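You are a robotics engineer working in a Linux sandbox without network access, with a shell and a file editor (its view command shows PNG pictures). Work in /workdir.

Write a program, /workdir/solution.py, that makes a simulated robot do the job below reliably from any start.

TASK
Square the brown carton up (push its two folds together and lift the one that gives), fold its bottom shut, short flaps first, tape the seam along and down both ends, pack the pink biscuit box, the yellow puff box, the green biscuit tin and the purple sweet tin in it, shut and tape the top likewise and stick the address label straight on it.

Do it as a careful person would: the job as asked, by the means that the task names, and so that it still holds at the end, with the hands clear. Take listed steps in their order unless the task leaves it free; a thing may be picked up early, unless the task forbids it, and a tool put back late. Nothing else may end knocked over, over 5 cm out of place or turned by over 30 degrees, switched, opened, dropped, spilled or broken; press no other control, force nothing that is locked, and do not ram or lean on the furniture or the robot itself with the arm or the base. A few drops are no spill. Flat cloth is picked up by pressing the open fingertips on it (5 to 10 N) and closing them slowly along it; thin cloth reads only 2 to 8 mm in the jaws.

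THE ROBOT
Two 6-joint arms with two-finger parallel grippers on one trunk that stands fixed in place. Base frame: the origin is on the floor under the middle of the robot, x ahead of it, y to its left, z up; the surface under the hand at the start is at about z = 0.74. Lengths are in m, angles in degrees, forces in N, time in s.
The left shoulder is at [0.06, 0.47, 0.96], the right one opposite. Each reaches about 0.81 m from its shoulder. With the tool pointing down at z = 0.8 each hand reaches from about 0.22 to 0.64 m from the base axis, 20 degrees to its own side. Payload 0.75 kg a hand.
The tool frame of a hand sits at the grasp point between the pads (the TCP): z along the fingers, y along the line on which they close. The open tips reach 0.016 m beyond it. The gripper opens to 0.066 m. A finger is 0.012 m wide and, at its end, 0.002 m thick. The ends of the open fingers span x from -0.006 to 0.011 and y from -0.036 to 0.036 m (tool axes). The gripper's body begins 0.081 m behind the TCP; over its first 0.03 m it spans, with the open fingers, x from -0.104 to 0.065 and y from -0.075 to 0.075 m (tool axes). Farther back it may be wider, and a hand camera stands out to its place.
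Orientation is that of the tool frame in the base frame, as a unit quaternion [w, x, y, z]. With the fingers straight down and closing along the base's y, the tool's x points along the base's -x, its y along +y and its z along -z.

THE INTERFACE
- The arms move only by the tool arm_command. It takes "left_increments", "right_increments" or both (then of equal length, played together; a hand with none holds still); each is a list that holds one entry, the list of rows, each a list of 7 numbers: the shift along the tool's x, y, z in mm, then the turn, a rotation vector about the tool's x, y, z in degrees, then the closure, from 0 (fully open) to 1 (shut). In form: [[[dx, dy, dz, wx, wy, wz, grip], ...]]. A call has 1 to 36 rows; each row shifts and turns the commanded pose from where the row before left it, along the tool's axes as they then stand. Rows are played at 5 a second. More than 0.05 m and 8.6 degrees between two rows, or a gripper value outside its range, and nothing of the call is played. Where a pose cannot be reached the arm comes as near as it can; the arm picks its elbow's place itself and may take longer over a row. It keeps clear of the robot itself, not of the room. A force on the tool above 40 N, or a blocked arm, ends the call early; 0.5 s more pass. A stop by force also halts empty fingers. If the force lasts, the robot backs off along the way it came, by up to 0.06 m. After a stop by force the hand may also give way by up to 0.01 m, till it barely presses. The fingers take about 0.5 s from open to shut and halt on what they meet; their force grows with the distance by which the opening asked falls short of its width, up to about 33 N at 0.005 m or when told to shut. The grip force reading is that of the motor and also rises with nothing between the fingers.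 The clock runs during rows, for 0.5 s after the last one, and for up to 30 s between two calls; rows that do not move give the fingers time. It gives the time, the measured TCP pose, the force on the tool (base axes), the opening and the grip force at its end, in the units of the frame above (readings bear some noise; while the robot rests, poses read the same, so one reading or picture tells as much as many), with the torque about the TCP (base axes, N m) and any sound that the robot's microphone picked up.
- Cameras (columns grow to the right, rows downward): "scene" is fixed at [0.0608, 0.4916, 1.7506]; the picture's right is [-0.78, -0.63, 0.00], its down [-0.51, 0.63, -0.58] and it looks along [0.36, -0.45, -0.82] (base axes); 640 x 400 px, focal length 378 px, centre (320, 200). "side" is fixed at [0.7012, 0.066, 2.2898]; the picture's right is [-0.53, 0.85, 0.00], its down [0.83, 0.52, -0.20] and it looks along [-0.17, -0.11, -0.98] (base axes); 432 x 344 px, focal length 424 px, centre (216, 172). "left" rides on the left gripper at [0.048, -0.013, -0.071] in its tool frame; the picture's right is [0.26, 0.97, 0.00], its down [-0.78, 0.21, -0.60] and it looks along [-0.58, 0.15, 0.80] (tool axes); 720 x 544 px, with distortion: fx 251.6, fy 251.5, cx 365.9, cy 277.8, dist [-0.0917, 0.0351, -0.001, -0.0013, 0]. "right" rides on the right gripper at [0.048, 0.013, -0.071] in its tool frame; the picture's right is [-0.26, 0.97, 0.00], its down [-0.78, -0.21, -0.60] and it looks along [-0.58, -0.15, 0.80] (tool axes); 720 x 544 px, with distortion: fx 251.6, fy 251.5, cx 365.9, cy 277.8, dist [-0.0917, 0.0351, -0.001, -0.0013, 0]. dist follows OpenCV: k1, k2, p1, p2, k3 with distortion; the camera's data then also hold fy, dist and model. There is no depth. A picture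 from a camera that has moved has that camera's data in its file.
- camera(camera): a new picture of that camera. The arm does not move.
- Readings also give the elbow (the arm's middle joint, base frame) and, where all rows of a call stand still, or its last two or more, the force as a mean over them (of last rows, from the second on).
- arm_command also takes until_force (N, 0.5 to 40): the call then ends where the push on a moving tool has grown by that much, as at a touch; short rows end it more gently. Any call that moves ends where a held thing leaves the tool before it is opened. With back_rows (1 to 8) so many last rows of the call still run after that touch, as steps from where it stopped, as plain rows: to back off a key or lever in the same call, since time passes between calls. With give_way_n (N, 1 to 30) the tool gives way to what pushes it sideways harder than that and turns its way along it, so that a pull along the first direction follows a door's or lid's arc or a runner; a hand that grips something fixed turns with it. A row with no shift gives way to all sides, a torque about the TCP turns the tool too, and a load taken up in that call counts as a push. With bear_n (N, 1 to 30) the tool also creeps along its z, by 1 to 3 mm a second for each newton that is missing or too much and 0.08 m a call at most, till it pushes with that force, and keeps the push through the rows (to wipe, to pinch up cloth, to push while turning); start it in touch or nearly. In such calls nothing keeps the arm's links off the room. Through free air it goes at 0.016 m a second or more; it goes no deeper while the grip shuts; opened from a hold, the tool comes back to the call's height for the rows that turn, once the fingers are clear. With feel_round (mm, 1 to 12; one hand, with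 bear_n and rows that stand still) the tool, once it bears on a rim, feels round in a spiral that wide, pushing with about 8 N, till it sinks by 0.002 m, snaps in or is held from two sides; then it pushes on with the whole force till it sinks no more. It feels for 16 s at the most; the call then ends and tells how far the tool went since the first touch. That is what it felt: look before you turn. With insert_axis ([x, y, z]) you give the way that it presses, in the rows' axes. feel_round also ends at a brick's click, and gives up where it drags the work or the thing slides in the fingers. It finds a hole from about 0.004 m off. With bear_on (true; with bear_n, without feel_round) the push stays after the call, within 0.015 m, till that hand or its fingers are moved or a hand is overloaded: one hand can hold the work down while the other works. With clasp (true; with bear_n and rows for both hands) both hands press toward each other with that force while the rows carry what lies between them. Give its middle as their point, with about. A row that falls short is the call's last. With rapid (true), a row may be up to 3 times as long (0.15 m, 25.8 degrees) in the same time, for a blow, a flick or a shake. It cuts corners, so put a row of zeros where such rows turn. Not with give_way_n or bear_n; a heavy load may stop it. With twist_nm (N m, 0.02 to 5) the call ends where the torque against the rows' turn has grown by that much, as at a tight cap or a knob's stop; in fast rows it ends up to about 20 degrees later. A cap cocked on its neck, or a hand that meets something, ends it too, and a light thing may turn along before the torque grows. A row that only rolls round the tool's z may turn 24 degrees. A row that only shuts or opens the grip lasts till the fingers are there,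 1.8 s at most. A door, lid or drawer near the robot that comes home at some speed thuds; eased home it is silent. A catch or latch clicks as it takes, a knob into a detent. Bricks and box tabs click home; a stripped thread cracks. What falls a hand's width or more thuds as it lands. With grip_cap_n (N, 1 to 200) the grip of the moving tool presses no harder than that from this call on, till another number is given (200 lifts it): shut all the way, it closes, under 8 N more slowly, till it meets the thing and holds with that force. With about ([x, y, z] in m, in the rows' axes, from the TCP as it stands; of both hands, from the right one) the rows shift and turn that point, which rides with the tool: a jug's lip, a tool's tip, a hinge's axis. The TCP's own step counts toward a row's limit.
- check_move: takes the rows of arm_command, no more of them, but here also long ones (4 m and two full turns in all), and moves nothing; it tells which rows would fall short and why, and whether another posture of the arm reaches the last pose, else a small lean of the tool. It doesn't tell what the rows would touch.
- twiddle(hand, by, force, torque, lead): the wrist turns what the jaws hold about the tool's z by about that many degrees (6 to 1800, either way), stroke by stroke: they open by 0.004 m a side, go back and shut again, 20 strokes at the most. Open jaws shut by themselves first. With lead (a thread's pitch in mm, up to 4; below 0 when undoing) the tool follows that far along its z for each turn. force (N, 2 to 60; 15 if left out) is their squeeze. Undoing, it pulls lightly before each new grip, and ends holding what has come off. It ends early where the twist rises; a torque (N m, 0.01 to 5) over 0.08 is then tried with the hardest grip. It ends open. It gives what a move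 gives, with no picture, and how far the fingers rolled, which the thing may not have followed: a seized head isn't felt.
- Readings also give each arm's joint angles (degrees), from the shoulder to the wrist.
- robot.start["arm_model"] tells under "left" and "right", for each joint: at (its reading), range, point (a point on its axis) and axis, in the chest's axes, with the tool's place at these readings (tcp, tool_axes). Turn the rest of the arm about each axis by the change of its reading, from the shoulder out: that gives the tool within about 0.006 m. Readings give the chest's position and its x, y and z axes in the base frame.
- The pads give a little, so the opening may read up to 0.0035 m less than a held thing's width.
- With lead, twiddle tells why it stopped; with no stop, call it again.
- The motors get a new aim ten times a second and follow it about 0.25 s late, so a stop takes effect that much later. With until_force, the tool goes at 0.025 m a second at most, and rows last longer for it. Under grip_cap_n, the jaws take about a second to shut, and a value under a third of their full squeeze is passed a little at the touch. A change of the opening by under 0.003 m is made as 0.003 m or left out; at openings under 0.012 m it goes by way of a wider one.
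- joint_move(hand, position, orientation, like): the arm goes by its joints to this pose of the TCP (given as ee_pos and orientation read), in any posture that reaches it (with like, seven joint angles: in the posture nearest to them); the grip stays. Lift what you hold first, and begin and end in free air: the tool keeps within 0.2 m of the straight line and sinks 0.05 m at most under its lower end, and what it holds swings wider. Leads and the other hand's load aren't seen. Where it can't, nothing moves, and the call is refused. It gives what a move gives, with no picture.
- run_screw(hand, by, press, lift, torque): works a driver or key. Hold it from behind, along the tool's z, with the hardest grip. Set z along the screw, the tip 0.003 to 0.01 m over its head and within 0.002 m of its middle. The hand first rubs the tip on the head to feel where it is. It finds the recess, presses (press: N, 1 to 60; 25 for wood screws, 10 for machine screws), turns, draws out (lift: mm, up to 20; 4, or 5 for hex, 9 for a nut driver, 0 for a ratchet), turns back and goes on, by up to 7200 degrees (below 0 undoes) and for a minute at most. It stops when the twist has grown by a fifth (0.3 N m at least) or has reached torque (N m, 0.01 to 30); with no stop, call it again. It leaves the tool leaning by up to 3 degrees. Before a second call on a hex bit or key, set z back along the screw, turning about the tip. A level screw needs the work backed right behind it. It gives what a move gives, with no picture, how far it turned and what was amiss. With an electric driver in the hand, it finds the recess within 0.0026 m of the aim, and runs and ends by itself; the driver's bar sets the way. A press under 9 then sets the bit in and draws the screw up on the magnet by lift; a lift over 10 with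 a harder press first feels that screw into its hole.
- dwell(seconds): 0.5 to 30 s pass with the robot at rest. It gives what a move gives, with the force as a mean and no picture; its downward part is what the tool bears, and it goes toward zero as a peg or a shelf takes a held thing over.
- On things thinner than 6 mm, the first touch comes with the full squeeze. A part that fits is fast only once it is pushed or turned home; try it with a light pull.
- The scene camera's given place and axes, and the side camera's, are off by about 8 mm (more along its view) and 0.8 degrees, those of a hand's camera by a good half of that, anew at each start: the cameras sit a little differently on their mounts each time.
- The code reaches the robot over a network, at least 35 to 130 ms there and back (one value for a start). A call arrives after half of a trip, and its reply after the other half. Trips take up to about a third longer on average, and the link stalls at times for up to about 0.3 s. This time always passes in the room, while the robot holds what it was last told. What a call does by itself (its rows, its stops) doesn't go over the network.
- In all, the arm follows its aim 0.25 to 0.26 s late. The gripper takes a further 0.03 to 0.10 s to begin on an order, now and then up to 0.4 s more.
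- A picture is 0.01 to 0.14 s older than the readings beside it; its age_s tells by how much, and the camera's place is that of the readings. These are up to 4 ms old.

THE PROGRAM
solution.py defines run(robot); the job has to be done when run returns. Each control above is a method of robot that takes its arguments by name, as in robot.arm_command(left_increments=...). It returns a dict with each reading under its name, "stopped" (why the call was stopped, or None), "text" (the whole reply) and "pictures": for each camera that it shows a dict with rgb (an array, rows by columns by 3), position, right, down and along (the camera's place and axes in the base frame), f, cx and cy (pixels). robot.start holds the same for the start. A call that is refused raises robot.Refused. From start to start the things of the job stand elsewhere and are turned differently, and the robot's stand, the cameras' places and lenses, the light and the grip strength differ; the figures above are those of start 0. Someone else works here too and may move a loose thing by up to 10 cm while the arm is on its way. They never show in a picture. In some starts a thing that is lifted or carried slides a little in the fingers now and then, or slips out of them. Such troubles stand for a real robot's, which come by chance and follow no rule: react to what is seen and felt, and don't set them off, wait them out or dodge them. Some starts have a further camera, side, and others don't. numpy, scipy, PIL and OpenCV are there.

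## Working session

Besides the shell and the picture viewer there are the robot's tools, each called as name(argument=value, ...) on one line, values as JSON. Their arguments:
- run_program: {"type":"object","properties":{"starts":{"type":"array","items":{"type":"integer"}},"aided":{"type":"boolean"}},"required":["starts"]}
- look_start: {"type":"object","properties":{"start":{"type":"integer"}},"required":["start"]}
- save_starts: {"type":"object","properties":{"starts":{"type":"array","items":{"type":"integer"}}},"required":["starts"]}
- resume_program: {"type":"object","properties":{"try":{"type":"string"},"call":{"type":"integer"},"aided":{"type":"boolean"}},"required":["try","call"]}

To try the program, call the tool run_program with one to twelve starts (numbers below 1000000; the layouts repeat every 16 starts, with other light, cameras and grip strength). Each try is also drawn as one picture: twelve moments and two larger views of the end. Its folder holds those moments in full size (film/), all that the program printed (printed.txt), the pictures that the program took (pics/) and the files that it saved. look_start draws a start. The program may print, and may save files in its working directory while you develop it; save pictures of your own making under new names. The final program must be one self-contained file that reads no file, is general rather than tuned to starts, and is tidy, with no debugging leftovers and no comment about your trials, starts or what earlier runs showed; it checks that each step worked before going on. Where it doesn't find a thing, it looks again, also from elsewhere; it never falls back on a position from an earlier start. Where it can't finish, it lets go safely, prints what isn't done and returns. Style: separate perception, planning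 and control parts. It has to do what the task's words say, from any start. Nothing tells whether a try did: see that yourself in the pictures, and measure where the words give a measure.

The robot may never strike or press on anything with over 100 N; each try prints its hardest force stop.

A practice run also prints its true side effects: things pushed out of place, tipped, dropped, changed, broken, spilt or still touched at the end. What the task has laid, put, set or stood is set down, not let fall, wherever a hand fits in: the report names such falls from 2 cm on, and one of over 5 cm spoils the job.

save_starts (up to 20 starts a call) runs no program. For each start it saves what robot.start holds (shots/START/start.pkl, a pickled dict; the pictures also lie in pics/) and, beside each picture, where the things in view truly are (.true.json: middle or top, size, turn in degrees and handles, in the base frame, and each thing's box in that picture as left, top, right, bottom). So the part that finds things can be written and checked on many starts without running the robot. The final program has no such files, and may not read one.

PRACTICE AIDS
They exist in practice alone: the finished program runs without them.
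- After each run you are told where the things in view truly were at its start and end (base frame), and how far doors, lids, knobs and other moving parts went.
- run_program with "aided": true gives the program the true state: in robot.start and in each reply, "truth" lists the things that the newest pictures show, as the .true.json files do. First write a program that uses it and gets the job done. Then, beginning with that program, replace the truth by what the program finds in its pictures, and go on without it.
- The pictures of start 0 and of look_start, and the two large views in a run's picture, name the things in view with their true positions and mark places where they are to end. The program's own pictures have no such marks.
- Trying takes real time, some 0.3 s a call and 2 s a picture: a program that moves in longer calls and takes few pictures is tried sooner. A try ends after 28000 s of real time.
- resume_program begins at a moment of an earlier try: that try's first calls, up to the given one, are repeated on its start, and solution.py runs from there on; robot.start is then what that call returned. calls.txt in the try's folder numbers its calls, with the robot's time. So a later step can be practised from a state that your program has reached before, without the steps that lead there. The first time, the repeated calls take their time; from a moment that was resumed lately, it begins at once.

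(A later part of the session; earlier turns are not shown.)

```bash
cd /workdir/dev; cat d_job.py | head -520
```

```text
# ======================================================================
# The job
# ======================================================================

CALIBRATION_POSTURES = {
    "left": [(51, 18, 100, 58, 60, 28), (56, 36, 79, 50, 43, 38), (50, 44, 59, 43, 90, 53),
             (54, 30, 77, 10, 99, -20), (58, 45, 48, -39, 99, -61), (47, 34, 71, -32, 67, -86),
             (45, 27, 87, -29, 30, -117), (53, 50, 51, -9, 34, -160), (67, 29, 94, -55, 67, -29),
             (40, 46, 55, -164, -39, 21), (50, 44, 59, -137, -90, -127), (57, 52, 49, 138, -58, 46),
             (53, 40, 74, 144, -23, 55), (61, 31, 78, 129, -70, 90), (51, 42, 55, 154, -95, 117),
             (41, 48, 60, 42, 33, 164)],
    "right": [(38, 14, 107, 40, 76, -4), (44, 46, 63, 35, 104, 2), (66, 25, 94, -41, 88, -25),
              (52, 49, 51, -38, 92, -84), (64, 48, 58, -45, 48, -155), (36, 35, 74, -14, 35, -150),
              (43, 18, 102, -59, 30, -84), (51, 34, 82, -124, -47, -102), (57, 40, 60, -153, -90, -110),
              (37, 35, 76, -164, -24, 6), (66, 31, 85, 159, -21, -6), (50, 43, 55, 148, -49, 30),
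              (42, 39, 65, 161, -93, 102), (62, 20, 101, 124, -66, 119), (55, 28, 97, 65, 35, 36),
              (54, 38, 75, 11, 29, 164)]}
SURVEY = ((0.43, 0.37, 0, 5), (0.5, 0.33, -40, 25), (0.34, 0.38, -60, 15), (0.45, 0.52, 20, 5), (0.6, 0.4, 0, 25))
SQUEEZES = ((0.02, 15), (0.017, 17), (0.023, 17))       # opening of the right fingers, force
TAPING_PLACE = flat_pose(0.42, -0.025, 42)
BOTH_OPEN = dict.fromkeys(SIDE, OPEN)
BOTH_POINTED = dict.fromkeys(SIDE, closure(0.002))


def require(condition, otherwise):
    if not condition:
        raise Trouble(otherwise)


def is_near(A, B, distance, degrees=180):
    D = inv(A) @ B
    return np.linalg.norm(D[:2, 3]) < distance and abs(heading(D[:3, 0])) <= degrees


def both(pose_of):
    return {hand: pose_of(hand) for hand in SIDE}


class Job:
    """The steps of the job. Each looks first, and raises Trouble unless it sees or feels that it has worked."""

    def __init__(self, robot):
        self.body = Body(robot)
        self.left, self.right = self.body.arms.values()
        self.carton = None
        self.things = {}
        self.squeezes = cycle(SQUEEZES)

    def steps(self):
        def shutting(side):
            return [(f"fold the short flaps of the {side}", self.fold_short_flaps),
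                    (f"fold the long flaps of the {side}", self.fold_long_flaps), (f"tape the {side}", self.tape_seam)]

        return [("find the carton", self.calibrate), ("find the other things", self.survey),
                ("square the carton up", self.square_up), ("stand it bottom up", self.stand_up), *shutting("bottom"),
                ("set the carton straight", self.set_straight), ("turn it over", self.turn_over),
                ("open its flaps wide", self.spread_flaps),
                *((f"pack the {name}", partial(self.pack, name)) for name in BOXES + TINS),
                *shutting("top"), ("stick the label on", self.stick_label), ("take the hands away", self.park)]

    # ---- looking

    def calibrate(self):
        body, views = self.body, []
        for hand in SIDE:
            body.place(hand, forward(hand, PARK))
        for hand, postures in CALIBRATION_POSTURES.items():
            for posture in postures:
                body.swing(**{hand: [np.array(posture, float)]})
                views += body.views(hand)
            body.swing(**{hand: [PARK]})
        carton = calibrate(views)
        require(carton, "the flat carton is not seen, or it was moved meanwhile")
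        for arm in body.arms.values():
            arm.aim, arm.synced = arm.joints, False
        self.expect(carton)

    def survey(self):
        for hand, names in (("left", BOXES + TINS), ("right", (GUN, LABEL))):
            for x, y, azimuth, tilt in SURVEY:
                missing = [name for name in names if name not in self.things]
                if missing:
                    view = self.look(hand, (x, y * SIDE[hand], TABLE + 0.04), azimuth * SIDE[hand], tilt, 0.33)
                    found = {name: find_thing(view, name) for name in missing}
                    self.things.update({name: place for name, place in found.items() if place is not None})
        missing = [name for name in (*BOXES, *TINS, GUN, LABEL) if name not in self.things]
        require(not missing, "not seen: " + ", ".join(missing))
        self.body.obstacles["leaflet"] = Obstacle(self.things[LABEL], [(0.11, -0.4, -0.1), (0.4, 0.25, 0.2)])

    def look(self, hand, target, azimuth, tilt, distance):
        self.body.travel({hand: OPEN}, **{hand: [viewpoint(hand, np.array(target), azimuth, tilt, distance)]})
        return self.body.views(hand)[0]

    def see_thing(self, name):
        hand = "left" if name in BOXES + TINS else "right"
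        for azimuth, tilt, distance in ((0, 5, 0.25), (40, 15, 0.33), (-40, 15, 0.33)):
            place = find_thing(self.look(hand, self.things[name][:3, 3], azimuth, tilt, distance), name, self.things[name])
            if place is not None:
                self.things[name] = place
                return place
        raise Trouble(f"the {name} is not seen")

    def expect(self, carton):
        frame = flat_pose(carton.x, carton.y, carton.yaw)
        self.body.obstacles["carton"] = Obstacle(frame, at(inv(frame), np.vstack(carton.solids())))
        self.carton = carton
        return carton

    def see_carton(self, *others, spread=(3, 8, 8, 8, 8), hands=tuple(SIDE)):
        """Measure the carton, which is as expected or like one of the others."""
        target = self.carton.middle[:3, 3]
        for azimuth, tilt, distance in ((50, 30, 0.33), (25, 20, 0.38), (80, 35, 0.38)):
            self.body.travel(dict.fromkeys(hands, OPEN),
                             **{hand: [viewpoint(hand, target, -SIDE[hand] * azimuth, tilt, distance)] for hand in hands})
            carton = find_carton(self.body.views(*hands), [self.carton, *others], np.array(spread, float))
            if carton:
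                return self.expect(carton)
        raise Trouble("the carton is not seen as it should be")

    def push_both(self, frame, left, right):
        self.body.press(left=frame[:3, :3] @ left, right=frame[:3, :3] @ right)

    # ---- squaring up

    def square_up(self):
        hands = [shifted(at_low_fold(), 0.016 * Y), shifted(in_rising_fold(2), -0.016 * Y)]
        places = [flat_pose(x, y, 0) for x in (0.45, 0.465) for y in (0.03, 0.02, 0.04, 0.01, 0, -0.015, -0.03, 0.05)]
        place = roomiest(places, [shifted(T, -0.02 * X) for T in hands], self.things)
        for _ in range(7):
            others = [Carton.lying_on(self.carton.base, shear) for shear in (FLAT, 65, 35)]
            carton = self.see_carton(*others, spread=(15, 0, 0, 0, 0))
            if abs(carton.shear) < 18:
                return
            if carton.shear < 79:
                self.raise_walls()
            elif is_near(carton.base, place, 0.014, 4):
                self.pop_open(*next(self.squeezes))
            else:
                self.drag_flat(place)
        raise Trouble("the carton does not stay open")

    def drag_flat(self, place):
        body, base = self.body, self.carton.base

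        def tips(hand, frame, up):
            return within_reach(hand, raised(frame @ on_flat_carton(hand), up))

        way = [blend(base, place, t) for t in (0.25, 0.5, 0.75, 1)]
        body.approach(0.12, BOTH_OPEN, **both(lambda h: [tips(h, base, 0.1), tips(h, base, 0.008), tips(h, place, 0)]))
        sunk = body.feel_down(*SIDE)
        body.press(left=-6 * Z, right=-6 * Z)
        body.move(0.06, **both(lambda h: [tips(h, frame, 0.008 - sunk[h]) for frame in way]))
        lag = np.mean([(arm.goal - arm.pose)[:3, 3] for arm in body.arms.values()], axis=0) * (1, 1, 0)
        body.move(0.03, **both(lambda h: shifted(body.arms[h].goal, lag)))
        body.press(left=0, right=0)
        body.move(0.04, **both(lambda h: tips(h, place, 0.012)))
        body.move(0.15, **both(lambda h: tips(h, place, 0.1)))
        self.expect(Carton.lying_on(place, FLAT))

    def bend(self, base, level, right_pose, angles, push, tilt=None):
        """Lead the right fold up through some angles, while the left hand, leaning by tilt, backs the low one."""
        self.push_both(base, (0, -push[0], -1.5), (0, push[0], -push[1]))
        right = [within_reach("right", raised(base @ right_pose(a), level["right"])) for a in np.linspace(*angles, 6)[1:]]
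        left = {"left": raised(base @ at_low_fold(tilt, 0.003 * (tilt > 30)), level["left"])} if tilt else {}
        self.body.move(0.05, right=right, **left)

    def reach_folds(self, base, right, opening, feeling):
        """Come down beside both folds. Returns how much higher than expected the feeling hands find the table."""
        self.body.approach(0.12, {"left": closure(STOP_OPENING), "right": closure(opening)},
                           left=[base @ shifted(at_low_fold(), (0, 0.016, up)) for up in (0.11, 0.007)],
                           right=[base @ shifted(right, (0, -0.016, up)) for up in (0.11, 0.007)])
        sunk = self.body.feel_down(*feeling)
        require(min(sunk.values()) > 0, "the fingers have come down on something")
        return both(lambda h: 0.007 - sunk.get(h, sunk["left"]))

    def spread_of_hands(self):
        """How much farther apart the hands are than they would be on the folds of a carton that follows them."""
        return ((self.left.pose - self.left.goal) - (self.right.pose - self.right.goal))[1, 3]

    def pop_open(self, opening, force):
        """Push the folds together and lift the right one, till the creases keep the walls a little apart."""
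        body, base = self.body, self.carton.base @ pose(-0.02 * X)
        aside, fold = flat_pose(0.43, min(base[1, 3], -0.04), 0), partial(in_rising_fold, opening=opening)
        level = self.reach_folds(base, fold(2), opening, SIDE)
        self.push_both(base, (0, -5, -2), (0, 5, -1.5))
        body.move(0.02, left=raised(base @ at_low_fold(), level["left"]), right=raised(base @ fold(2), level["right"]))
        self.bend(base, level, fold, (2, 11), (5, 0), STOP_TILT)
        require(self.spread_of_hands() > -0.011, "the folds are not between the fingers")
        for angles, push in (((11, 11), (9, 0.5)), ((11, 11), (12, 1)), ((11, 12), (force, 1)), ((12, 20), (force, 2)),
                             ((20, 24), (11, 2)), ((24, 45), (7, 2))):
            self.bend(base, level, fold, angles, push, STOP_TILT)
        gave = abs(self.spread_of_hands()) < 0.014
        way = ((aside, (45, 50), (6, 3), STOP_TILT), (aside, (50, 62), (6, 3), 38), (aside, (62, 85), (5, 5), 38),
               (aside, (85, 62), (3, 2), 38), (aside, (62, 50), (3, 1), STOP_TILT), (base, (50, 50), (3, 1), STOP_TILT),
               (base, (50, 22), (0, 0), STOP_TILT)) if gave else ((base, (45, 3), (3, 0), STOP_TILT),)
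        for frame, angles, push, tilt in way:
            self.bend(frame, level, fold, angles, push, tilt)
        body.press(left=0, right=0)
        body.move(0.08, **both(lambda h: [shifted(body.arms[h].goal, (0, 0.015 * SIDE[h], up)) for up in (0.004, 0.1)]))
        self.expect(Carton.lying_on(self.carton.base, 68 if gave else FLAT))

    def raise_walls(self):
        """Bend the walls well past square, so that they spring back to about square."""
        body, base, angle = self.body, self.carton.base, 90 - self.carton.shear
        aside, half_up = flat_pose(0.45, min(base[1, 3], -0.04), 0), max(angle, 50)
        level = self.reach_folds(base, round_rising_fold(angle, 0.008), 0.055, ["left"])
        body.move(0.025, left=raised(base @ at_low_fold(), level["left"]),
                  right=raised(base @ round_rising_fold(angle, 0.008), level["right"]))
        for frame, angles, push, tilt in (
                (base, (angle, angle), (4, 1), STOP_TILT), (base, (angle, half_up), (7, 3), STOP_TILT),
                (aside, (half_up, half_up), (7, 3), STOP_TILT), (aside, (half_up, 72), (7, 5), 38), (aside, (72, 90), (5, 8), 38)):
            self.bend(frame, level, round_rising_fold, angles, push, tilt)
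        body.press(left=0, right=(0, 4, -12))
        body.move(0.05, left=shifted(self.left.goal, (0, 0.012, 0.015)), right=self.right.goal)
        body.move(0.15, left=[shifted(self.left.goal, d) for d in ((0, 0.01, 0.07), (0, 0.13, 0.13))])
        for angles, push in (((90, 107), (3, 9)), ((107, 121), (1, 6)), ((121, 136), (0, 4)), ((136, 97), (0, 3))):
            self.bend(aside, level, round_rising_fold, angles, push)
        body.press(left=0, right=0)
        body.move(0.05, right=[shifted(self.right.goal, (0, -back, up)) for back, up in ((0.01, 0.012), (0.06, 0.016))])
        body.move(0.15, right=shifted(self.right.goal, (0, -0.02, 0.07)))
        self.expect(Carton.lying_on(aside, 9))

    def stand_up(self):
        """Take the carton by its short bottom flaps and stand it on the open top ones."""
        body, carton = self.body, self.carton
        if carton.stance != "lying":
            carton = self.see_carton(Carton.lying_on(flat_pose(0.45, -0.02, 0), 9), spread=(8, 0, 0, 0, 0))
        if carton.stance == "lying":
            standing = Carton.standing("bottom up", flat_pose(0.37, -0.015, 0), (0, 0, 0, 0))
            way = [blend(carton.middle, standing.middle, a / 90) for a in range(0, 91, 10)]
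            for frame, a in zip(way, range(0, 91, 10)):
                frame[2, 3] = TABLE + 0.012 + (HALF_HEIGHT + FLAP) * sind(a) + (HALF_WIDTH + CARD) * cosd(a)
            pinch = both(lambda h: carton.rim @ pinching_short_flap(h, carton.shear))
            carry = both(lambda h: [frame @ pose(HALF_HEIGHT * Z) @ pinching_short_flap(h, 2) for frame in way + [standing.middle]])
            back = pose(-0.075 * Z)
            body.approach(0.12, BOTH_OPEN, **both(lambda h: [shifted(pinch[h] @ back, (0, 0.03 * SIDE[h], 0.09)), pinch[h] @ back, *carry[h]]))
            body.move(0.08, **pinch)
            body.hold(4, left=SHUT, right=SHUT)
            require(all(0.0012 < arm.width < 0.006 for arm in body.arms.values()), "the flaps are not in the fingers")
            self.expect(standing)
            body.move(0.1, **carry)
            body.hold(3, left=closure(0.03), right=closure(0.03))
            body.move(0.1, **both(lambda h: pose(carry[h][-1][:3, 3] + (-0.01, 0, 0.085), tool(0, -10))))
            self.see_carton()

    # ---- shutting

    def fold_short_flaps(self):
        """Fold the short flaps in, crease them against their walls, and by that grip set the carton aslant."""
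        body, rim = self.body, self.see_carton().rim

        def pushing(hand, angle, radius=0.047, off=CARD):
            return within_reach(hand, rim @ over_short_wall(hand, *on_flap(angle, radius, off)))

        body.approach(0.1, BOTH_OPEN, **both(lambda h: [pushing(h, 0, 0.11, 0.035), pushing(h, 0, 0.055, 0.02), pushing(h, 80)]))
        for start, inward, down in ((0, 3, 0), (40, 1, 2)):
            self.push_both(rim, (0, -inward, -down), (0, inward, -down))
< truncated lines 260-264 >
...) for opening in (0.05, 0.036, 0.024, 0.016, 0.011, 0.011)]
        body.hold(6, cap=200, left=shutting, right=shutting)

        aslant = self.expect(Carton.standing(self.carton.stance, TAPING_PLACE, (*self.carton.flaps[:2], 95, 95))).rim
        lift = 0.012 if self.carton.stance == "bottom up" else 0.002
        way = [raised(blend(rim, aslant, t), lift) for t in np.linspace(0, 1, 6)] + [aslant]
        body.move(0.07, **both(lambda h: [frame @ over_short_wall(h, 0.04, -0.03) for frame in way]))
        body.hold(4, left=OPEN, right=OPEN)
        body.move(0.1, **both(lambda h: [within_reach(h, aslant @ over_short_wall(h, *place), 0.585)
                                         for place in ((0.05, 0.01), (0.03, 0.11))]))
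        near, far = self.carton.flaps[:2]
        carton = self.see_carton(*(self.carton.with_flaps(near, far, *short) for short in ((10, 95), (95, 10))))
        require(min(carton.flaps[2:]) > 60, "a short flap stands open")

    def fold_long_flaps(self):
        body, rim = self.body, self.carton.rim
        off = 0.022 + FLAP * sind(max(0, -min(self.carton.flaps[:2])))
        body.approach(0.1, BOTH_POINTED, **both(lambda h: [
            within_reach(h, rim @ on_long_flap(h, *place)) for place in ((0, 0.105, off), (0, 0.048, off), (0,), (95,))]))
        for start, end, inward, down in ((0, 0, 4, 0), (0, 40, 6, 2), (40, 70, 3, 6), (70, 95, 0, 9)):
            self.push_both(rim, (-inward, 0, -down), (inward, 0, -down))
            body.move(0.05, **both(lambda h: [rim @ on_long_flap(h, a) for a in np.linspace(start, end, 5)]))
        body.press(left=0, right=0)
        body.move(0.1, **both(lambda h: [rim @ on_long_flap(h, 60), rim @ on_long_flap(h, 30),
                                         rim @ shifted(on_long_flap(h, 25), (0, 0.05 * SIDE[h], 0.06))]))
        self.expect(self.carton.with_flaps(45, 45, 95, 95))
        carton = self.see_carton(*(self.carton.with_flaps(*long, 95, 95) for long in ((0, 45), (45, 0))), spread=(3, 12, 12, 0, 0))
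        require(min(carton.flaps[:2]) > 18, "a long flap stands open")

    def tape_seam(self):
        body, shut = self.body, (90, 90, 95, 95)
        rim = self.see_carton(self.carton.with_flaps(45, 45, 95, 95), spread=(3, 12, 12, 0, 0)).rim
        body.approach(0.1, {"left": OPEN}, left=[rim @ astride_seam(up) for up in (0.09, 0.03, 0)])
        body.press(left=-12 * Z)
        body.move(0.05, left=rim @ astride_seam(0))
        require((self.left.pose - self.left.goal)[2, 3] < 0.014, "the long flaps do not go down")
        self.expect(self.carton.with_flaps(*shut))
        rim = self.see_carton(spread=(2, 0, 0, 0, 0), hands=["right"]).rim
        self.take_gun()
        self.run_tape(rim)
        self.put_gun_back()
        require(self.seam_is_taped(), "the tape does not cover the seam and both ends")

    def take_gun(self):
        body, right = self.body, self.right
        for _ in range(3):
            gun = self.see_thing(GUN)
            grasp, above = gun_grasp(gun, right.offsets)
            raising = gun_raising(shifted(gun, -0.05 * X))
            body.approach(0.1, {"right": closure(0.05)},
                          right=[above, blend(above, grasp, 0.45), grasp, *raising, raised(raising[-1], 0.15)])
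            seen = find_thing(body.views("right")[0], GUN, gun)
            if seen is not None and is_near(seen, gun, 0.014, 5):
                break
            body.move(0.1, right=above)
        else:
            raise Trouble("the tape gun is not seen under the fingers")
        body.move(0.06, right=gun_grasp(blend(gun, seen, 0.5), right.offsets)[0])
        body.hold(5, cap=200, right=SHUT)
        require(0.019 < right.width < 0.026, "the handle of the tape gun is not in the fingers")
        right.held = GUN_OUTLINE
        body.move(0.05, right=raising[0])
        right.load = (0.25, np.zeros(3))
        body.move(0.1, right=raising[1:])
        right.load = GUN_LOAD
        body.move(0.12, right=raised(raising[-1], 0.15))
        require(0.02 < right.width < 0.0227, "the tape gun does not sit straight in the fingers")

    def put_gun_back(self):
        body, right = self.body, self.right
        aside = np.clip(self.things[GUN][1, 3] + 0.375, 0, 0.02)
        gun = self.things[GUN] = shifted(self.things[GUN], (-0.005, -aside, 0))
        grasp, above = gun_grasp(gun, right.offsets)
        lowering = gun_raising(shifted(gun, -0.045 * X))[::-1]
        body.approach(0.15, right=[raised(lowering[0], 0.17), raised(lowering[0], 0.01), *lowering, grasp])
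        right.load = (0.25, np.zeros(3))
        body.move(0.1, right=lowering)
        body.move(0.05, right=grasp)
        right.held, right.load = NOTHING, NO_LOAD
        body.hold(6, right=[SHUT, SHUT, closure(0.05)])
        body.move(0.1, right=[grasp @ pose(-0.05 * Z), above])

    def run_tape(self, rim):
        """Roll the tape up the right end, along the seam and down the left end, and cut it by tipping the gun."""
        body, right = self.body, self.right
        wall, top = END_WALL + ROLLER_RADIUS, 0.0015 + ROLLER_RADIUS
        straight, miss = right.width, np.zeros(3)

        def roll(speed, along, up, *way, end=0):
            """Pressing on an end wall levers the jaws open; the opening tells how far the gun has turned in them."""
            twist = pose(R=rot_z(end * np.clip((right.width - straight) / OPENING_PER_TWIST, 0, 14)))
            body.press(right=rim[:3, :3] @ (0, along, up))
            body.move(speed, right=[rim @ shifted(with_roller(*place), -miss) @ inv(twist) for place in way])
            return at(inv(rim) @ right.pose @ twist, right.push_point) - (0, *way[-1][:2])

        def along_end(end, *way):
            for off, up, pitch, force in way:
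                error = roll(0.03, -end * force, 0, (end * (wall + off), up, pitch, 10 * (end > 0)), end=end)
                miss[:] = np.clip(miss + error * (0.7, 0, 0.5), -0.012, 0.012)

        def along_seam(*way):
            for y, pitch, down in way:
                error = roll(0.04, 3, -down, (y, top, pitch))
                require(error[2] > (-0.009 if y < 0.07 else -0.05), "the roller is not on top of the carton")
                miss[:] = np.clip((miss[0] + 0.7 * error[0], 0, -error[2]), -0.01, 0.012)

        right.push_point = at(inv(GUN_GRASP), ROLLER[:3, 3])
        body.approach(0.12, right=[rim @ with_roller(*place) for place in (
            (-0.15, 0.06, -45), (-0.14, -0.028, -76), (-wall, 0, -85), (-0.05, top, -25), (0.1, top, 0), (wall, 0, 36, 10))])
        body.press(left=rim[:3, :3] @ (0, -3, -18))
        body.hold(2, left=OPEN)
        along_end(-1, (0.008, -0.028, -76, 0), (0, -0.028, -76, 7), (0, -0.016, -81, 7), (0, -0.004, -85, 7))
        roll(0.03, 2, 2, (-wall, 0.012, -75), (-END_WALL - 0.004, top + 0.008, -50), end=-1)
        miss[1:] = 0
        roll(0.03, 1, 0, (-END_WALL + 0.006, top + 0.012, -38))
        roll(0.03, 2, -3, (-END_WALL + 0.008, top, -35))
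        along_seam((-0.095, -30, 9), (-0.05, -25, 9))
        body.press(left=0)
        body.move(0.08, left=rim @ astride_seam(0.025))
        body.move(0.08, {"left": closure(0.002)}, left=[rim @ beside_seam(0.03), rim @ beside_seam(0.008)])
        body.press(left=-15 * Z)
        body.move(0.04, left=rim @ beside_seam(0))
        along_seam((0.01, -25, 9), (0.06, -22, 9), (0.094, -12, 9))
        roll(0.03, 0, 0, (0.105, top + 0.005, -5), (wall + 0.006, top + 0.003, 30, 8))
        along_end(1, (0.01, 0, 36, 0), (0.006, 0, 36, 0), (0, -0.002, 36, 7), (0, -0.012, 32, 7), (0, -0.022, 28, 7), (0, -0.032, 24, 7))
        roll(0.02, -6, 0, (wall, -0.032, 0, 5), end=1)
        roll(0.04, 0, 0, (wall + 0.03, -0.03, 0), (wall + 0.03, 0.04, -10), end=1)
        body.press(left=0)
        body.move(0.1, left=rim @ beside_seam(0.05))
        body.move(0.06, right=rim @ with_roller(0, 0.09, -20))
        right.push_point = FINGERTIP

    def seam_is_taped(self):
        rim = self.carton.rim
        faces = {"top": (rim @ pose(0.0015 * Z), 0.104),
                 **both(lambda h: (rim @ pose((0, SIDE[h] * END_WALL, -0.016), rot_x(90)), 0.006))}
        seen = {name: [] for name in faces}
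        for turn, tilt in ((0, 30), (25, 15)):
            for hand, s in SIDE.items():
                view = self.look(hand, at(rim, (0, 0.08 * s, 0)), self.carton.yaw - s * (90 - turn) - 20 * (s < 0), tilt, 0.24)
                for name in ("top", hand):
                    seen[name].append(tape_cover(view, *faces[name]))
            if all(np.mean(np.fmax.reduce(covers) == 1) > 0.85 for covers in seen.values()):
                return True
        return False

    # ---- turning over

    def set_straight(self):
        """Drag the carton between the fingertips till its ends face the arms."""
        body = self.body
        places = [flat_pose(0.38, y, yaw) for yaw in (0, 8, 16) for y in (-0.02, -0.01, -0.03, 0, -0.04)]
        place = roomiest(places, [on_end_wall(hand, 0.083, 10, 90, 0, 0.01) for hand in SIDE], self.things)
        for _ in range(3):
            middle = self.see_carton(spread=(2, 0, 0, 0, 0)).middle
            if is_near(middle, place, 0.015, 5):
                return

            def tips(hand, frame, off=0.0, up=0.0):
                return within_reach(hand, frame @ on_end_wall(hand, up, 40, 90, -0.7 * heading(frame[:3, 0]), off), 0.583)

            body.approach(0.1, BOTH_POINTED, **both(lambda h: [tips(h, middle, 0.025, 0.1), tips(h, middle, 0.02)]))
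            body.move(0.04, **both(lambda h: tips(h, middle)))
            straight = self.expect(Carton.standing("bottom up", place, self.carton.flaps)).middle
            for frame in (blend(middle, straight, t) for t in np.linspace(0, 1, 5)):
                self.push_both(frame, -6 * Y, 6 * Y)
                body.move(0.08, **both(lambda h: tips(h, frame)))
            body.press(left=0, right=0)
            body.move(0.08, **both(lambda h: [tips(h, straight, 0.015), tips(h, straight, 0.025, 0.1)]))
        raise Trouble("the carton does not follow the fingers")

    def turn_over(self):
        """Hold the carton by its ends between the fingertips, and roll it over."""
        body = self.body
        if self.carton.stance == "bottom up":
            place = flat_pose(self.carton.x, self.carton.y, self.carton.yaw)

            def tips(*way):
                return both(lambda h: [place @ on_end_wall(h, up, rise, roll, 0, off) for up, rise, roll, off in way])

            rolling = [(0.19, 3, roll, 0) for roll in range(90, 271, 30)]
            body.approach(0.1, BOTH_POINTED, **tips((0.2, 25, 90, 0.02), (0.095, 12, 90, 0.011), *rolling, (0.083, 9, 270, 0)))
            body.move(0.04, **tips((0.095, 10, 90, 0)))
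            self.push_both(place, -7 * Y, 7 * Y)
            body.hold(2, **BOTH_POINTED)
            body.move(0.09, **tips(*rolling, (0.095, 9, 270, 0)))
            body.move(0.03, **tips((0.083, 10, 270, 0)))
            self.expect(Carton.standing("upright", place, (0, 0, 0, 0)))
            body.press(left=0, right=0)
            body.move(0.04, **tips((0.083, 10, 270, 0.008), (0.11, 10, 270, 0.016)))
            body.move(0.15, **tips((0.22, 5, 270, 0.04)))
        self.see_carton()

    def spread_flaps(self):
        """Bend the long flaps outward, so that a hand fits between them."""
        body, rim = self.body, self.carton.rim
        body.approach(0.1, BOTH_POINTED, **both(lambda h: [
            rim @ raised(inside_long_flap(h, -20), 0.06), rim @ inside_long_flap(h, -15), rim @ inside_long_flap(h, 80)]))
        for start, end, outward, down in ((-15, 20, 1, 0), (20, 50, 1, 1), (50, 80, 0, 2)):
            self.push_both(rim, (-outward, 0, -down), (outward, 0, -down))
            body.move(0.05, **both(lambda h: [rim @ inside_long_flap(h, a) for a in np.linspace(start, end, 4)]))
        body.press(left=0, right=0)
        body.move(0.1, **both(lambda h: [rim @ inside_long_flap(h, 50), rim @ inside_long_flap(h, 20),
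                                         rim @ shifted(inside_long_flap(h, 20), (0, 0.05 * SIDE[h], 0.1))]))
        self.expect(self.carton.with_flaps(-30, -30, 0, 0))
        carton = self.see_carton(self.carton.with_flaps(0, 0, 0, 0), spread=(3, 15, 15, 8, 8))
        require(max(carton.flaps[:2]) < -10, "a long flap is still in the way")

    # ---- packing and labelling

    def pack(self, name):
        body, left = self.body, self.left
        body.travel(right=PARK)
        hold, size = gripping_goods(name), (BOX_SIZE if name in BOXES else TIN_SIZE)

        def grasp_of(place):
            turn = wrap(heading(place[:3, 0]) + 70, 180) - 70 if name in BOXES else 0
            return flat_pose(*place[:2, 3], turn, place[2, 3]) @ hold

        grasp = grasp_of(self.see_thing(name))
        for _ in range(3):
            body.approach(0.15, {"left": OPEN}, left=[within_reach("left", raised(grasp, 0.13)), raised(grasp, 0.05), grasp])
            seen = find_thing(body.views("left")[0], name, self.things[name])
            if seen is None:
                break
            grasp, before, self.things[name] = grasp_of(seen), grasp, seen
            if is_near(grasp, before, 0.015, 10):
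                break
            body.move(0.15, left=within_reach("left", raised(before, 0.13)))
        body.move(0.06, left=[raised(grasp, 0.03), grasp])
        body.hold(6, cap=9, left=SHUT)
        require(abs(left.width - size[1] + 0.001) < 0.004, f"the {name} is not in the fingers")
        left.held = block(inv(hold), size, (0, 0, -size[2] / 2))
        body.move(0.15, left=within_reach("left", raised(grasp, 0.12)))

        rim, place = self.carton.rim, place_in_carton(name)
        way = [within_reach("left", rim @ shifted(place, (-inward * place[0, 3], 0, up)) @ hold, 0.585)
               for inward, up in ((1, 0.08 - place[2, 3] + size[2] + 0.02), (0.6, 0.1), (0.1, 0.02), (0, 0))]
        body.approach(0.1, left=way)
        require(left.width > size[1] - 0.006, f"the {name} has slipped out")
        body.move(0.08, left=way[2])
        body.move(0.04, left=way[3])
        require(left.width > size[1] - 0.006, f"the {name} has slipped out")
        left.held = NOTHING
        body.hold(3, left=closure(size[1] + 0.007))
        body.move(0.1, left=way[2::-1])

    def stick_label(self):
        body, right = self.body, self.right
        rim = self.see_carton(spread=(2, 0, 0, 0, 0)).rim
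        label = self.see_thing(LABEL)
        body.approach(0.08, {"right": closure(0.026)}, right=[
            label @ pinching_label(*place) for place in ((-0.09, 0.07), (-0.075, 0), (-0.045, 0), (-0.035, 0.15, 80))])
        body.move(0.04, right=label @ pinching_label(-0.045, 0))
        body.hold(4, cap=200, right=SHUT)
        body.move(0.03, right=[label @ pinching_label(-0.043, 0.02), label @ pinching_label(-0.038, 0.05)])
        body.move(0.05, right=[label @ pinching_label(-0.038, 0.1, 65), label @ pinching_label(-0.038, 0.15, 80)])
```

```bash
cd /workdir/dev; sed -n 256,266p d_job.py; echo ......; sed -n 520,600p d_job.py; cat z_run.py; cat harness.py
```

```text
        body.approach(0.1, BOTH_OPEN, **both(lambda h: [pushing(h, 0, 0.11, 0.035), pushing(h, 0, 0.055, 0.02), pushing(h, 80)]))
        for start, inward, down in ((0, 3, 0), (40, 1, 2)):
            self.push_both(rim, (0, -inward, -down), (0, inward, -down))
            body.move(0.05, **both(lambda h: [pushing(h, start + step) for step in range(0, 41, 10)]))
        body.press(left=-3 * Z, right=-3 * Z)
        body.move(0.05, **both(lambda h: [rim @ over_short_wall(h, 0.045, -0.01), rim @ over_short_wall(h, 0.04, -0.03)]))
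        body.press(left=0, right=0)
        shutting = [closure(opening) for opening in (0.05, 0.036, 0.024, 0.016, 0.011, 0.011)]
        body.hold(6, cap=200, left=shutting, right=shutting)

......
        body.move(0.05, right=[label @ pinching_label(-0.038, 0.1, 65), label @ pinching_label(-0.038, 0.15, 80)])

        laying = [rim @ laying_label(*place) for place in ((-0.04, 0.15), (-0.024, 0.075), (-0.024, 0.06), (-0.036, 0.035), (-0.042, 0.008))]
        body.approach(0.08, right=laying)
        body.move(0.04, right=laying[2:])
        body.approach(0.08, {"left": closure(0.04)}, left=[rim @ on_label(0.06, 0.07), rim @ on_label(0.045, 0.012)])
        self.dab(rim, 0.045, 0.01)
        body.move(0.03, right=[rim @ laying_label(-0.042, 0.011)] * 3, grips={"right": closure(0.012)})
        body.hold(3, right=closure(0.012))
        body.move(0.03, right=rim @ laying_label(-0.085, 0.016))
        body.move(0.1, right=rim @ touch((-0.08, -0.13, 0.08), tool(90, 45, 90), FINGERTIP))
        self.dab(rim, -0.02, -0.042)
        body.press(left=0)
        body.move(0.1, left=rim @ on_label(0, 0.08))
        for azimuth, tilt in ((-50, 15), (-10, 25), (-90, 30)):
            view = self.look("left", at(rim, (-0.03, 0, 0)), azimuth, tilt, 0.24)
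            stuck = find_shape(view, white, label_shape, rim[2, 3] + 0.002, 180)
            if stuck is not None and is_near(rim, stuck, 0.06):
                return require(abs(wrap(heading(stuck[:3, 0]) - self.carton.yaw - 90, 180)) < 10, "the label is askew")
        raise Trouble("the label is not seen on the carton")

    def dab(self, rim, *places):
        """Press the label on at some places along it, and stay on the last."""
        for along in places:
            self.body.press(left=0)
            self.body.move(0.06, left=[raised(self.left.goal, 0.01), rim @ on_label(along, 0.012)])
            self.body.press(left=-7 * Z)
            self.body.move(0.03, left=rim @ on_label(along, 0.001))

    # ---- ending, and getting out of trouble

    def park(self):
        self.body.travel(BOTH_OPEN, left=PARK, right=PARK)

    def let_go(self):
        """Lift the hands off the work, lay the tape gun back if it is held, and park."""
        body = self.body
        body.press(left=0, right=0)
        for hand, arm in body.arms.items():
            arm.push_point = FINGERTIP
            holds_gun = arm.held is GUN_OUTLINE and arm.width > 0.015
            if not holds_gun:
                arm.held, arm.load = NOTHING, NO_LOAD
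                body.hold(3, **{hand: closure(arm.width + 0.014)})
            for height in (0.03, 0.05, 0.06):
                with suppress(Trouble):
                    body.move(0.1, **{hand: within_reach(hand, raised(arm.goal, height))})
        if len(self.right.held):
            self.put_gun_back()
        self.park()


def run(robot):
    job = Job(robot)
    steps = job.steps()
    for number, (what, step) in enumerate(steps):
        for _ in range(3):
            try:
                step()
                break
            except (Trouble, robot.Refused) as trouble:
                print(f"Trouble in trying to {what}: {trouble}")
                with suppress(Trouble, robot.Refused):
                    job.let_go()
        else:
            print("Not done:", "; ".join(what for what, _ in steps[number:]))
            return
    print("The carton is packed, taped and labelled.")


# ---- development harness (not part of the final program)
import pickle, os, sys, time, traceback, json, functools
np.set_printoptions(precision=3, suppress=True, linewidth=220)
LOG = open('log.txt', 'w')
def log(*a): print(*a, file=LOG, flush=True)
class Tap:
    def __init__(s, robot): s.r = robot; s.start = robot.start; s.Refused = robot.Refused; s.n = 0; s.truth = {}; s.clock = robot.start.get('clock', 0); s.see(robot.start); s.last = robot.start
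    def see(s, r):
        s.clock = r.get('clock', s.clock)
        for t in r.get('truth') or []: s.truth[t['name']] = dict(t, at=s.clock)
    def __getattr__(s, name):
        def f(**k):
            r = getattr(s.r, name)(**k); s.n += 1; s.see(r)
            if name != 'camera': s.last = r
            extra = [l for l in r['text'].split('\n') if l and not l.startswith(('left_', 'right_', 'chest', 'clock', 'right joints', 'left joints', 'stops so far', 'taken'))]
            if extra: log('      !', s.n, r.get('clock'), ' | '.join(extra)[:260])
            return r
        return f
TAP = None; JOB = None; VIEWS = []; REC = []
def true_carton():
    T = TAP.truth
    if 'brown carton' not in T: return ''
    c = T['brown carton']; s = ''
    if 'brown carton back wall' in T:
        s = f"mid {((np.array(c['centre']) + T['brown carton back wall']['centre']) / 2).round(3)} "
    s += f"yaw {wrap(c.get('yaw', 0) + 90):.1f} tilt {c.get('tilt')} "
    for n, t in sorted(T.items()):
        if 'now' in t: s += ''.join(w[0] for w in n.split()[2:]) + ('=' if t['at'] >= TAP.clock - 1.0 else '~') + f"{t['now']:.0f} "
    return s
def true_thing(name):
    t = TAP.truth.get('blue tape gun' if name == GUN else name)
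    return f"true {t['centre']} yaw {t['yaw']} tilt {t.get('tilt')}" if t else ''
def _spy_vision():
    g = globals(); fc, ft, vi, fw, tc = find_carton, find_thing, View.__init__, fits_well, tape_cover; last = [None]
    def init(s, picture, arm, *a):
        vi(s, picture, arm, *a); s.n = TAP.n
        VIEWS.append(dict(n=s.n, hand=arm.hand, read=s.read, in_the_way=s.in_the_way, truth=dict(TAP.truth), width=arm.width))
    def fits(a, c, least=40): last[0] = (a, c, least); return fw(a, c, least)
    def carton(views, guesses, spread, *a, **k):
        t0 = time.time(); c = fc(views, guesses, spread, *a, **k); ns = [v.n for v in views]
        VIEWS[-1]['carton'] = (ns, [(x.stance, x.numbers) for x in guesses], spread, c and (c.stance, c.numbers))
        log('    carton', ns, c and (c.stance, c.numbers[:2].round(3).tolist(), c.numbers[2:].round().astype(int).tolist()), last[0], f'{time.time()-t0:.1f}s |', true_carton()); return c
    def thing(view, name, *a, **k):
        T = ft(view, name, *a, **k); log('    thing', view.n, name, None if T is None else (T[:3, 3], round(heading(T[:3, 0]))), true_thing(name)); return T
    def cover(view, *a):
        r = tc(view, *a); log('    tape', view.n, ''.join('?' if np.isnan(x) else '#' if x else '.' for x in r)); return r
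    View.__init__ = init; g.update(find_carton=carton, find_thing=thing, fits_well=fits, tape_cover=cover)
def _spy_job():
    quiet = ('spread_of_hands', 'bend', 'reach_folds', 'dab', 'steps', 'expect', 'push_both', 'look', 'see_carton', 'see_thing')
    for name, f in list(vars(Job).items()):
        if callable(f) and not name.startswith('_') and name not in quiet:
            def wrap_(f, name):
                @functools.wraps(f)
                def g(s, *a, **k):
                    log(f'  > {name} {a[0] if a and isinstance(a[0], str) else ""} call {TAP.n} t={TAP.clock:.0f}'); save(f'{TAP.n:03d}')
                    try: return f(s, *a, **k)
                    except (Trouble, TAP.Refused) as e:
                        if not hasattr(e, 'told'):
                            e.told = 1; log('  TROUBLE', TAP.n, e, [(x.name, x.lineno) for x in traceback.extract_tb(e.__traceback__) if x.name != 'g'][:4]); status()
                        raise
                return g
            setattr(Job, name, wrap_(f, name))
    send = Body.send
    def spy(b, steps, options):
        r = send(b, steps, options); fr = [x for x in traceback.extract_stack() if hasattr(Job, x.name) and x.name != '__init__']
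        where = (fr[-1].name, fr[-1].lineno) if fr else None
        REC.append((TAP.n, TAP.clock, where, r, {h: dict(pose=a.pose, goal=a.goal, push=a.push.copy(), width=a.width, F=TAP.last.get(h + '_wrist_force'), q=a.joints) for h, a in b.arms.items() if h in steps}))
        if FILM and where and where[0] in FILM and FILM_FROM <= TAP.n: snap(where[0], FILM_CAMS)
        if ROLLER_LOG and where and where[0] == 'run_tape' and 'right' in steps and 'blue tape gun' in TAP.truth:
            h = b.heard.replace('heard: ', '').replace('rip', 'R').replace('snap', 'S').replace(', ', ''); b.heard = ''
            log('    roller', true_roller(JOB), f"w{JOB.right.width*1000:.1f} x{at(inv(JOB.carton.rim) @ JOB.right.pose, JOB.right.push_point)[0]*1000:.0f}", h)
        if TAP.n >= LAST_CALL: raise SystemExit
        return r
    Body.send = spy
def true_roller(j):
    TAP.camera(camera='scene'); T=TAP.truth; t=T['blue tape gun']; c=np.array(t['centre']); d=unit(c-t['handles'][0])
    zz=-j.right.pose[:3,2]; zz=unit(zz-d*(zz@d)); R=np.c_[d,np.cross(zz,d),zz]@rot_z(-heading((0.094,0.018)))
    mid=(np.array(T['brown carton']['centre'])+T['brown carton back wall']['centre'])/2; yaw=j.carton.yaw+wrap(T['brown carton']['yaw']+90-j.carton.yaw,180)
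    P=inv(flat_pose(mid[0],mid[1],yaw,mid[2]+0.048))@pose(c,R)@ROLLER
    return f"{P[0,3]*1000:.0f},{P[1,3]*1000:.0f},{P[2,3]*1000:.0f} p{-np.degrees(np.arctan2(P[2,0],P[1,0])):.0f}"
ROLLER_LOG = False
FILM = (); FILM_CAMS = ('scene',); FILM_FROM = 0; LAST_CALL = 9999
def status(tag=''):
    for h, a in JOB.body.arms.items():
        if a.aim is not None: log('   ', TAP.n, tag, h[0], 'p', a.pose[:3, 3], 'err', ((a.pose - a.goal)[:3, 3] * 1000).round(1), 'F', TAP.last.get(h + '_wrist_force'), 'w', a.width)
def snap(tag, cams=('scene',)):
    for c in cams: TAP.camera(camera=c)
    log('    snap', TAP.n, tag, true_carton(), TAP.truth.get('brown carton right wall', {}).get('centre'))
def save(tag):
    b = JOB.body; r = b.robot; b.robot = None
    for a in b.arms.values(): a.blind = np.packbits(a.blind) if np.ndim(a.blind) == 2 else a.blind
    def plain(o):
        if isinstance(o, (Body, Arm, Carton, Obstacle, Job)): return ('@', type(o).__name__, plain(vars(o)))
        if isinstance(o, dict): return {k: plain(v) for k, v in o.items()}
        return o
    pickle.dump((TAP.n, STEP[0], plain(JOB), TAP.truth), open(f'state_{tag}.pkl', 'wb')); b.robot = r
    for a in b.arms.values(): a.blind = np.unpackbits(a.blind).reshape(544, 720) > 0 if np.ndim(a.blind) == 1 else a.blind
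def revive(o):
    if isinstance(o, tuple) and o and isinstance(o[0], str) and o[0] == '@':
        c = globals()[o[1]]; x = Arm('left') if c is Arm else c.__new__(c); x.__dict__.update(revive(o[2]))
        if c is Arm and np.ndim(x.blind) == 1: x.blind = np.unpackbits(x.blind).reshape(544, 720) > 0
        return x
    return {k: revive(v) for k, v in o.items()} if isinstance(o, dict) else o
STEP = [0]; RESUME = None; STOP = None; FIRST = None; TRIES = 3; EXPERIMENT = None
final_run = run
def run(robot):
    global TAP, JOB
    TAP = Tap(robot); _spy_vision(); _spy_job(); JOB = Job(TAP); first = 0
    if RESUME:
        TAP.n, first, state, truth = pickle.load(open(RESUME, 'rb')); TAP.truth = {**truth, **TAP.truth}; old = revive(state)
        JOB.body.__dict__.update({k: v for k, v in vars(old.body).items() if k != 'robot'})
        JOB.__dict__.update({k: v for k, v in vars(old).items() if k not in ('body', 'left', 'right')}); JOB.left, JOB.right = JOB.body.arms.values()
        if len(JOB.right.held): JOB.right.held = GUN_OUTLINE
    try:
        if EXPERIMENT: EXPERIMENT(JOB)
        else:
            steps = JOB.steps(); every = Job.steps; count = {}
            def numbered(i, what, step):
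                def f():
                    STEP[0] = i; count[i] = count.get(i, 0) + 1; log(f'== {i} {what}')
                    if count[i] > TRIES: raise SystemExit
                    return step()
                return what, f
            JOB.steps = lambda: [numbered(i, *s) for i, s in enumerate(steps)][first if FIRST is None else FIRST:STOP]
            real = Job; js = JOB.steps; del JOB.__dict__['steps']; real.steps = lambda s: js(); new = Job.__new__; Job.__init__ = lambda s, r: None; Job.__new__ = lambda c, *a: JOB
            final_run(TAP)
    except SystemExit: log('gave up')
    except Exception: log(traceback.format_exc()); print('EXC')
    log('end', TAP.n, TAP.clock, true_carton())
    pickle.dump((REC, VIEWS), open('rec.pkl', 'wb')); save('end')
```

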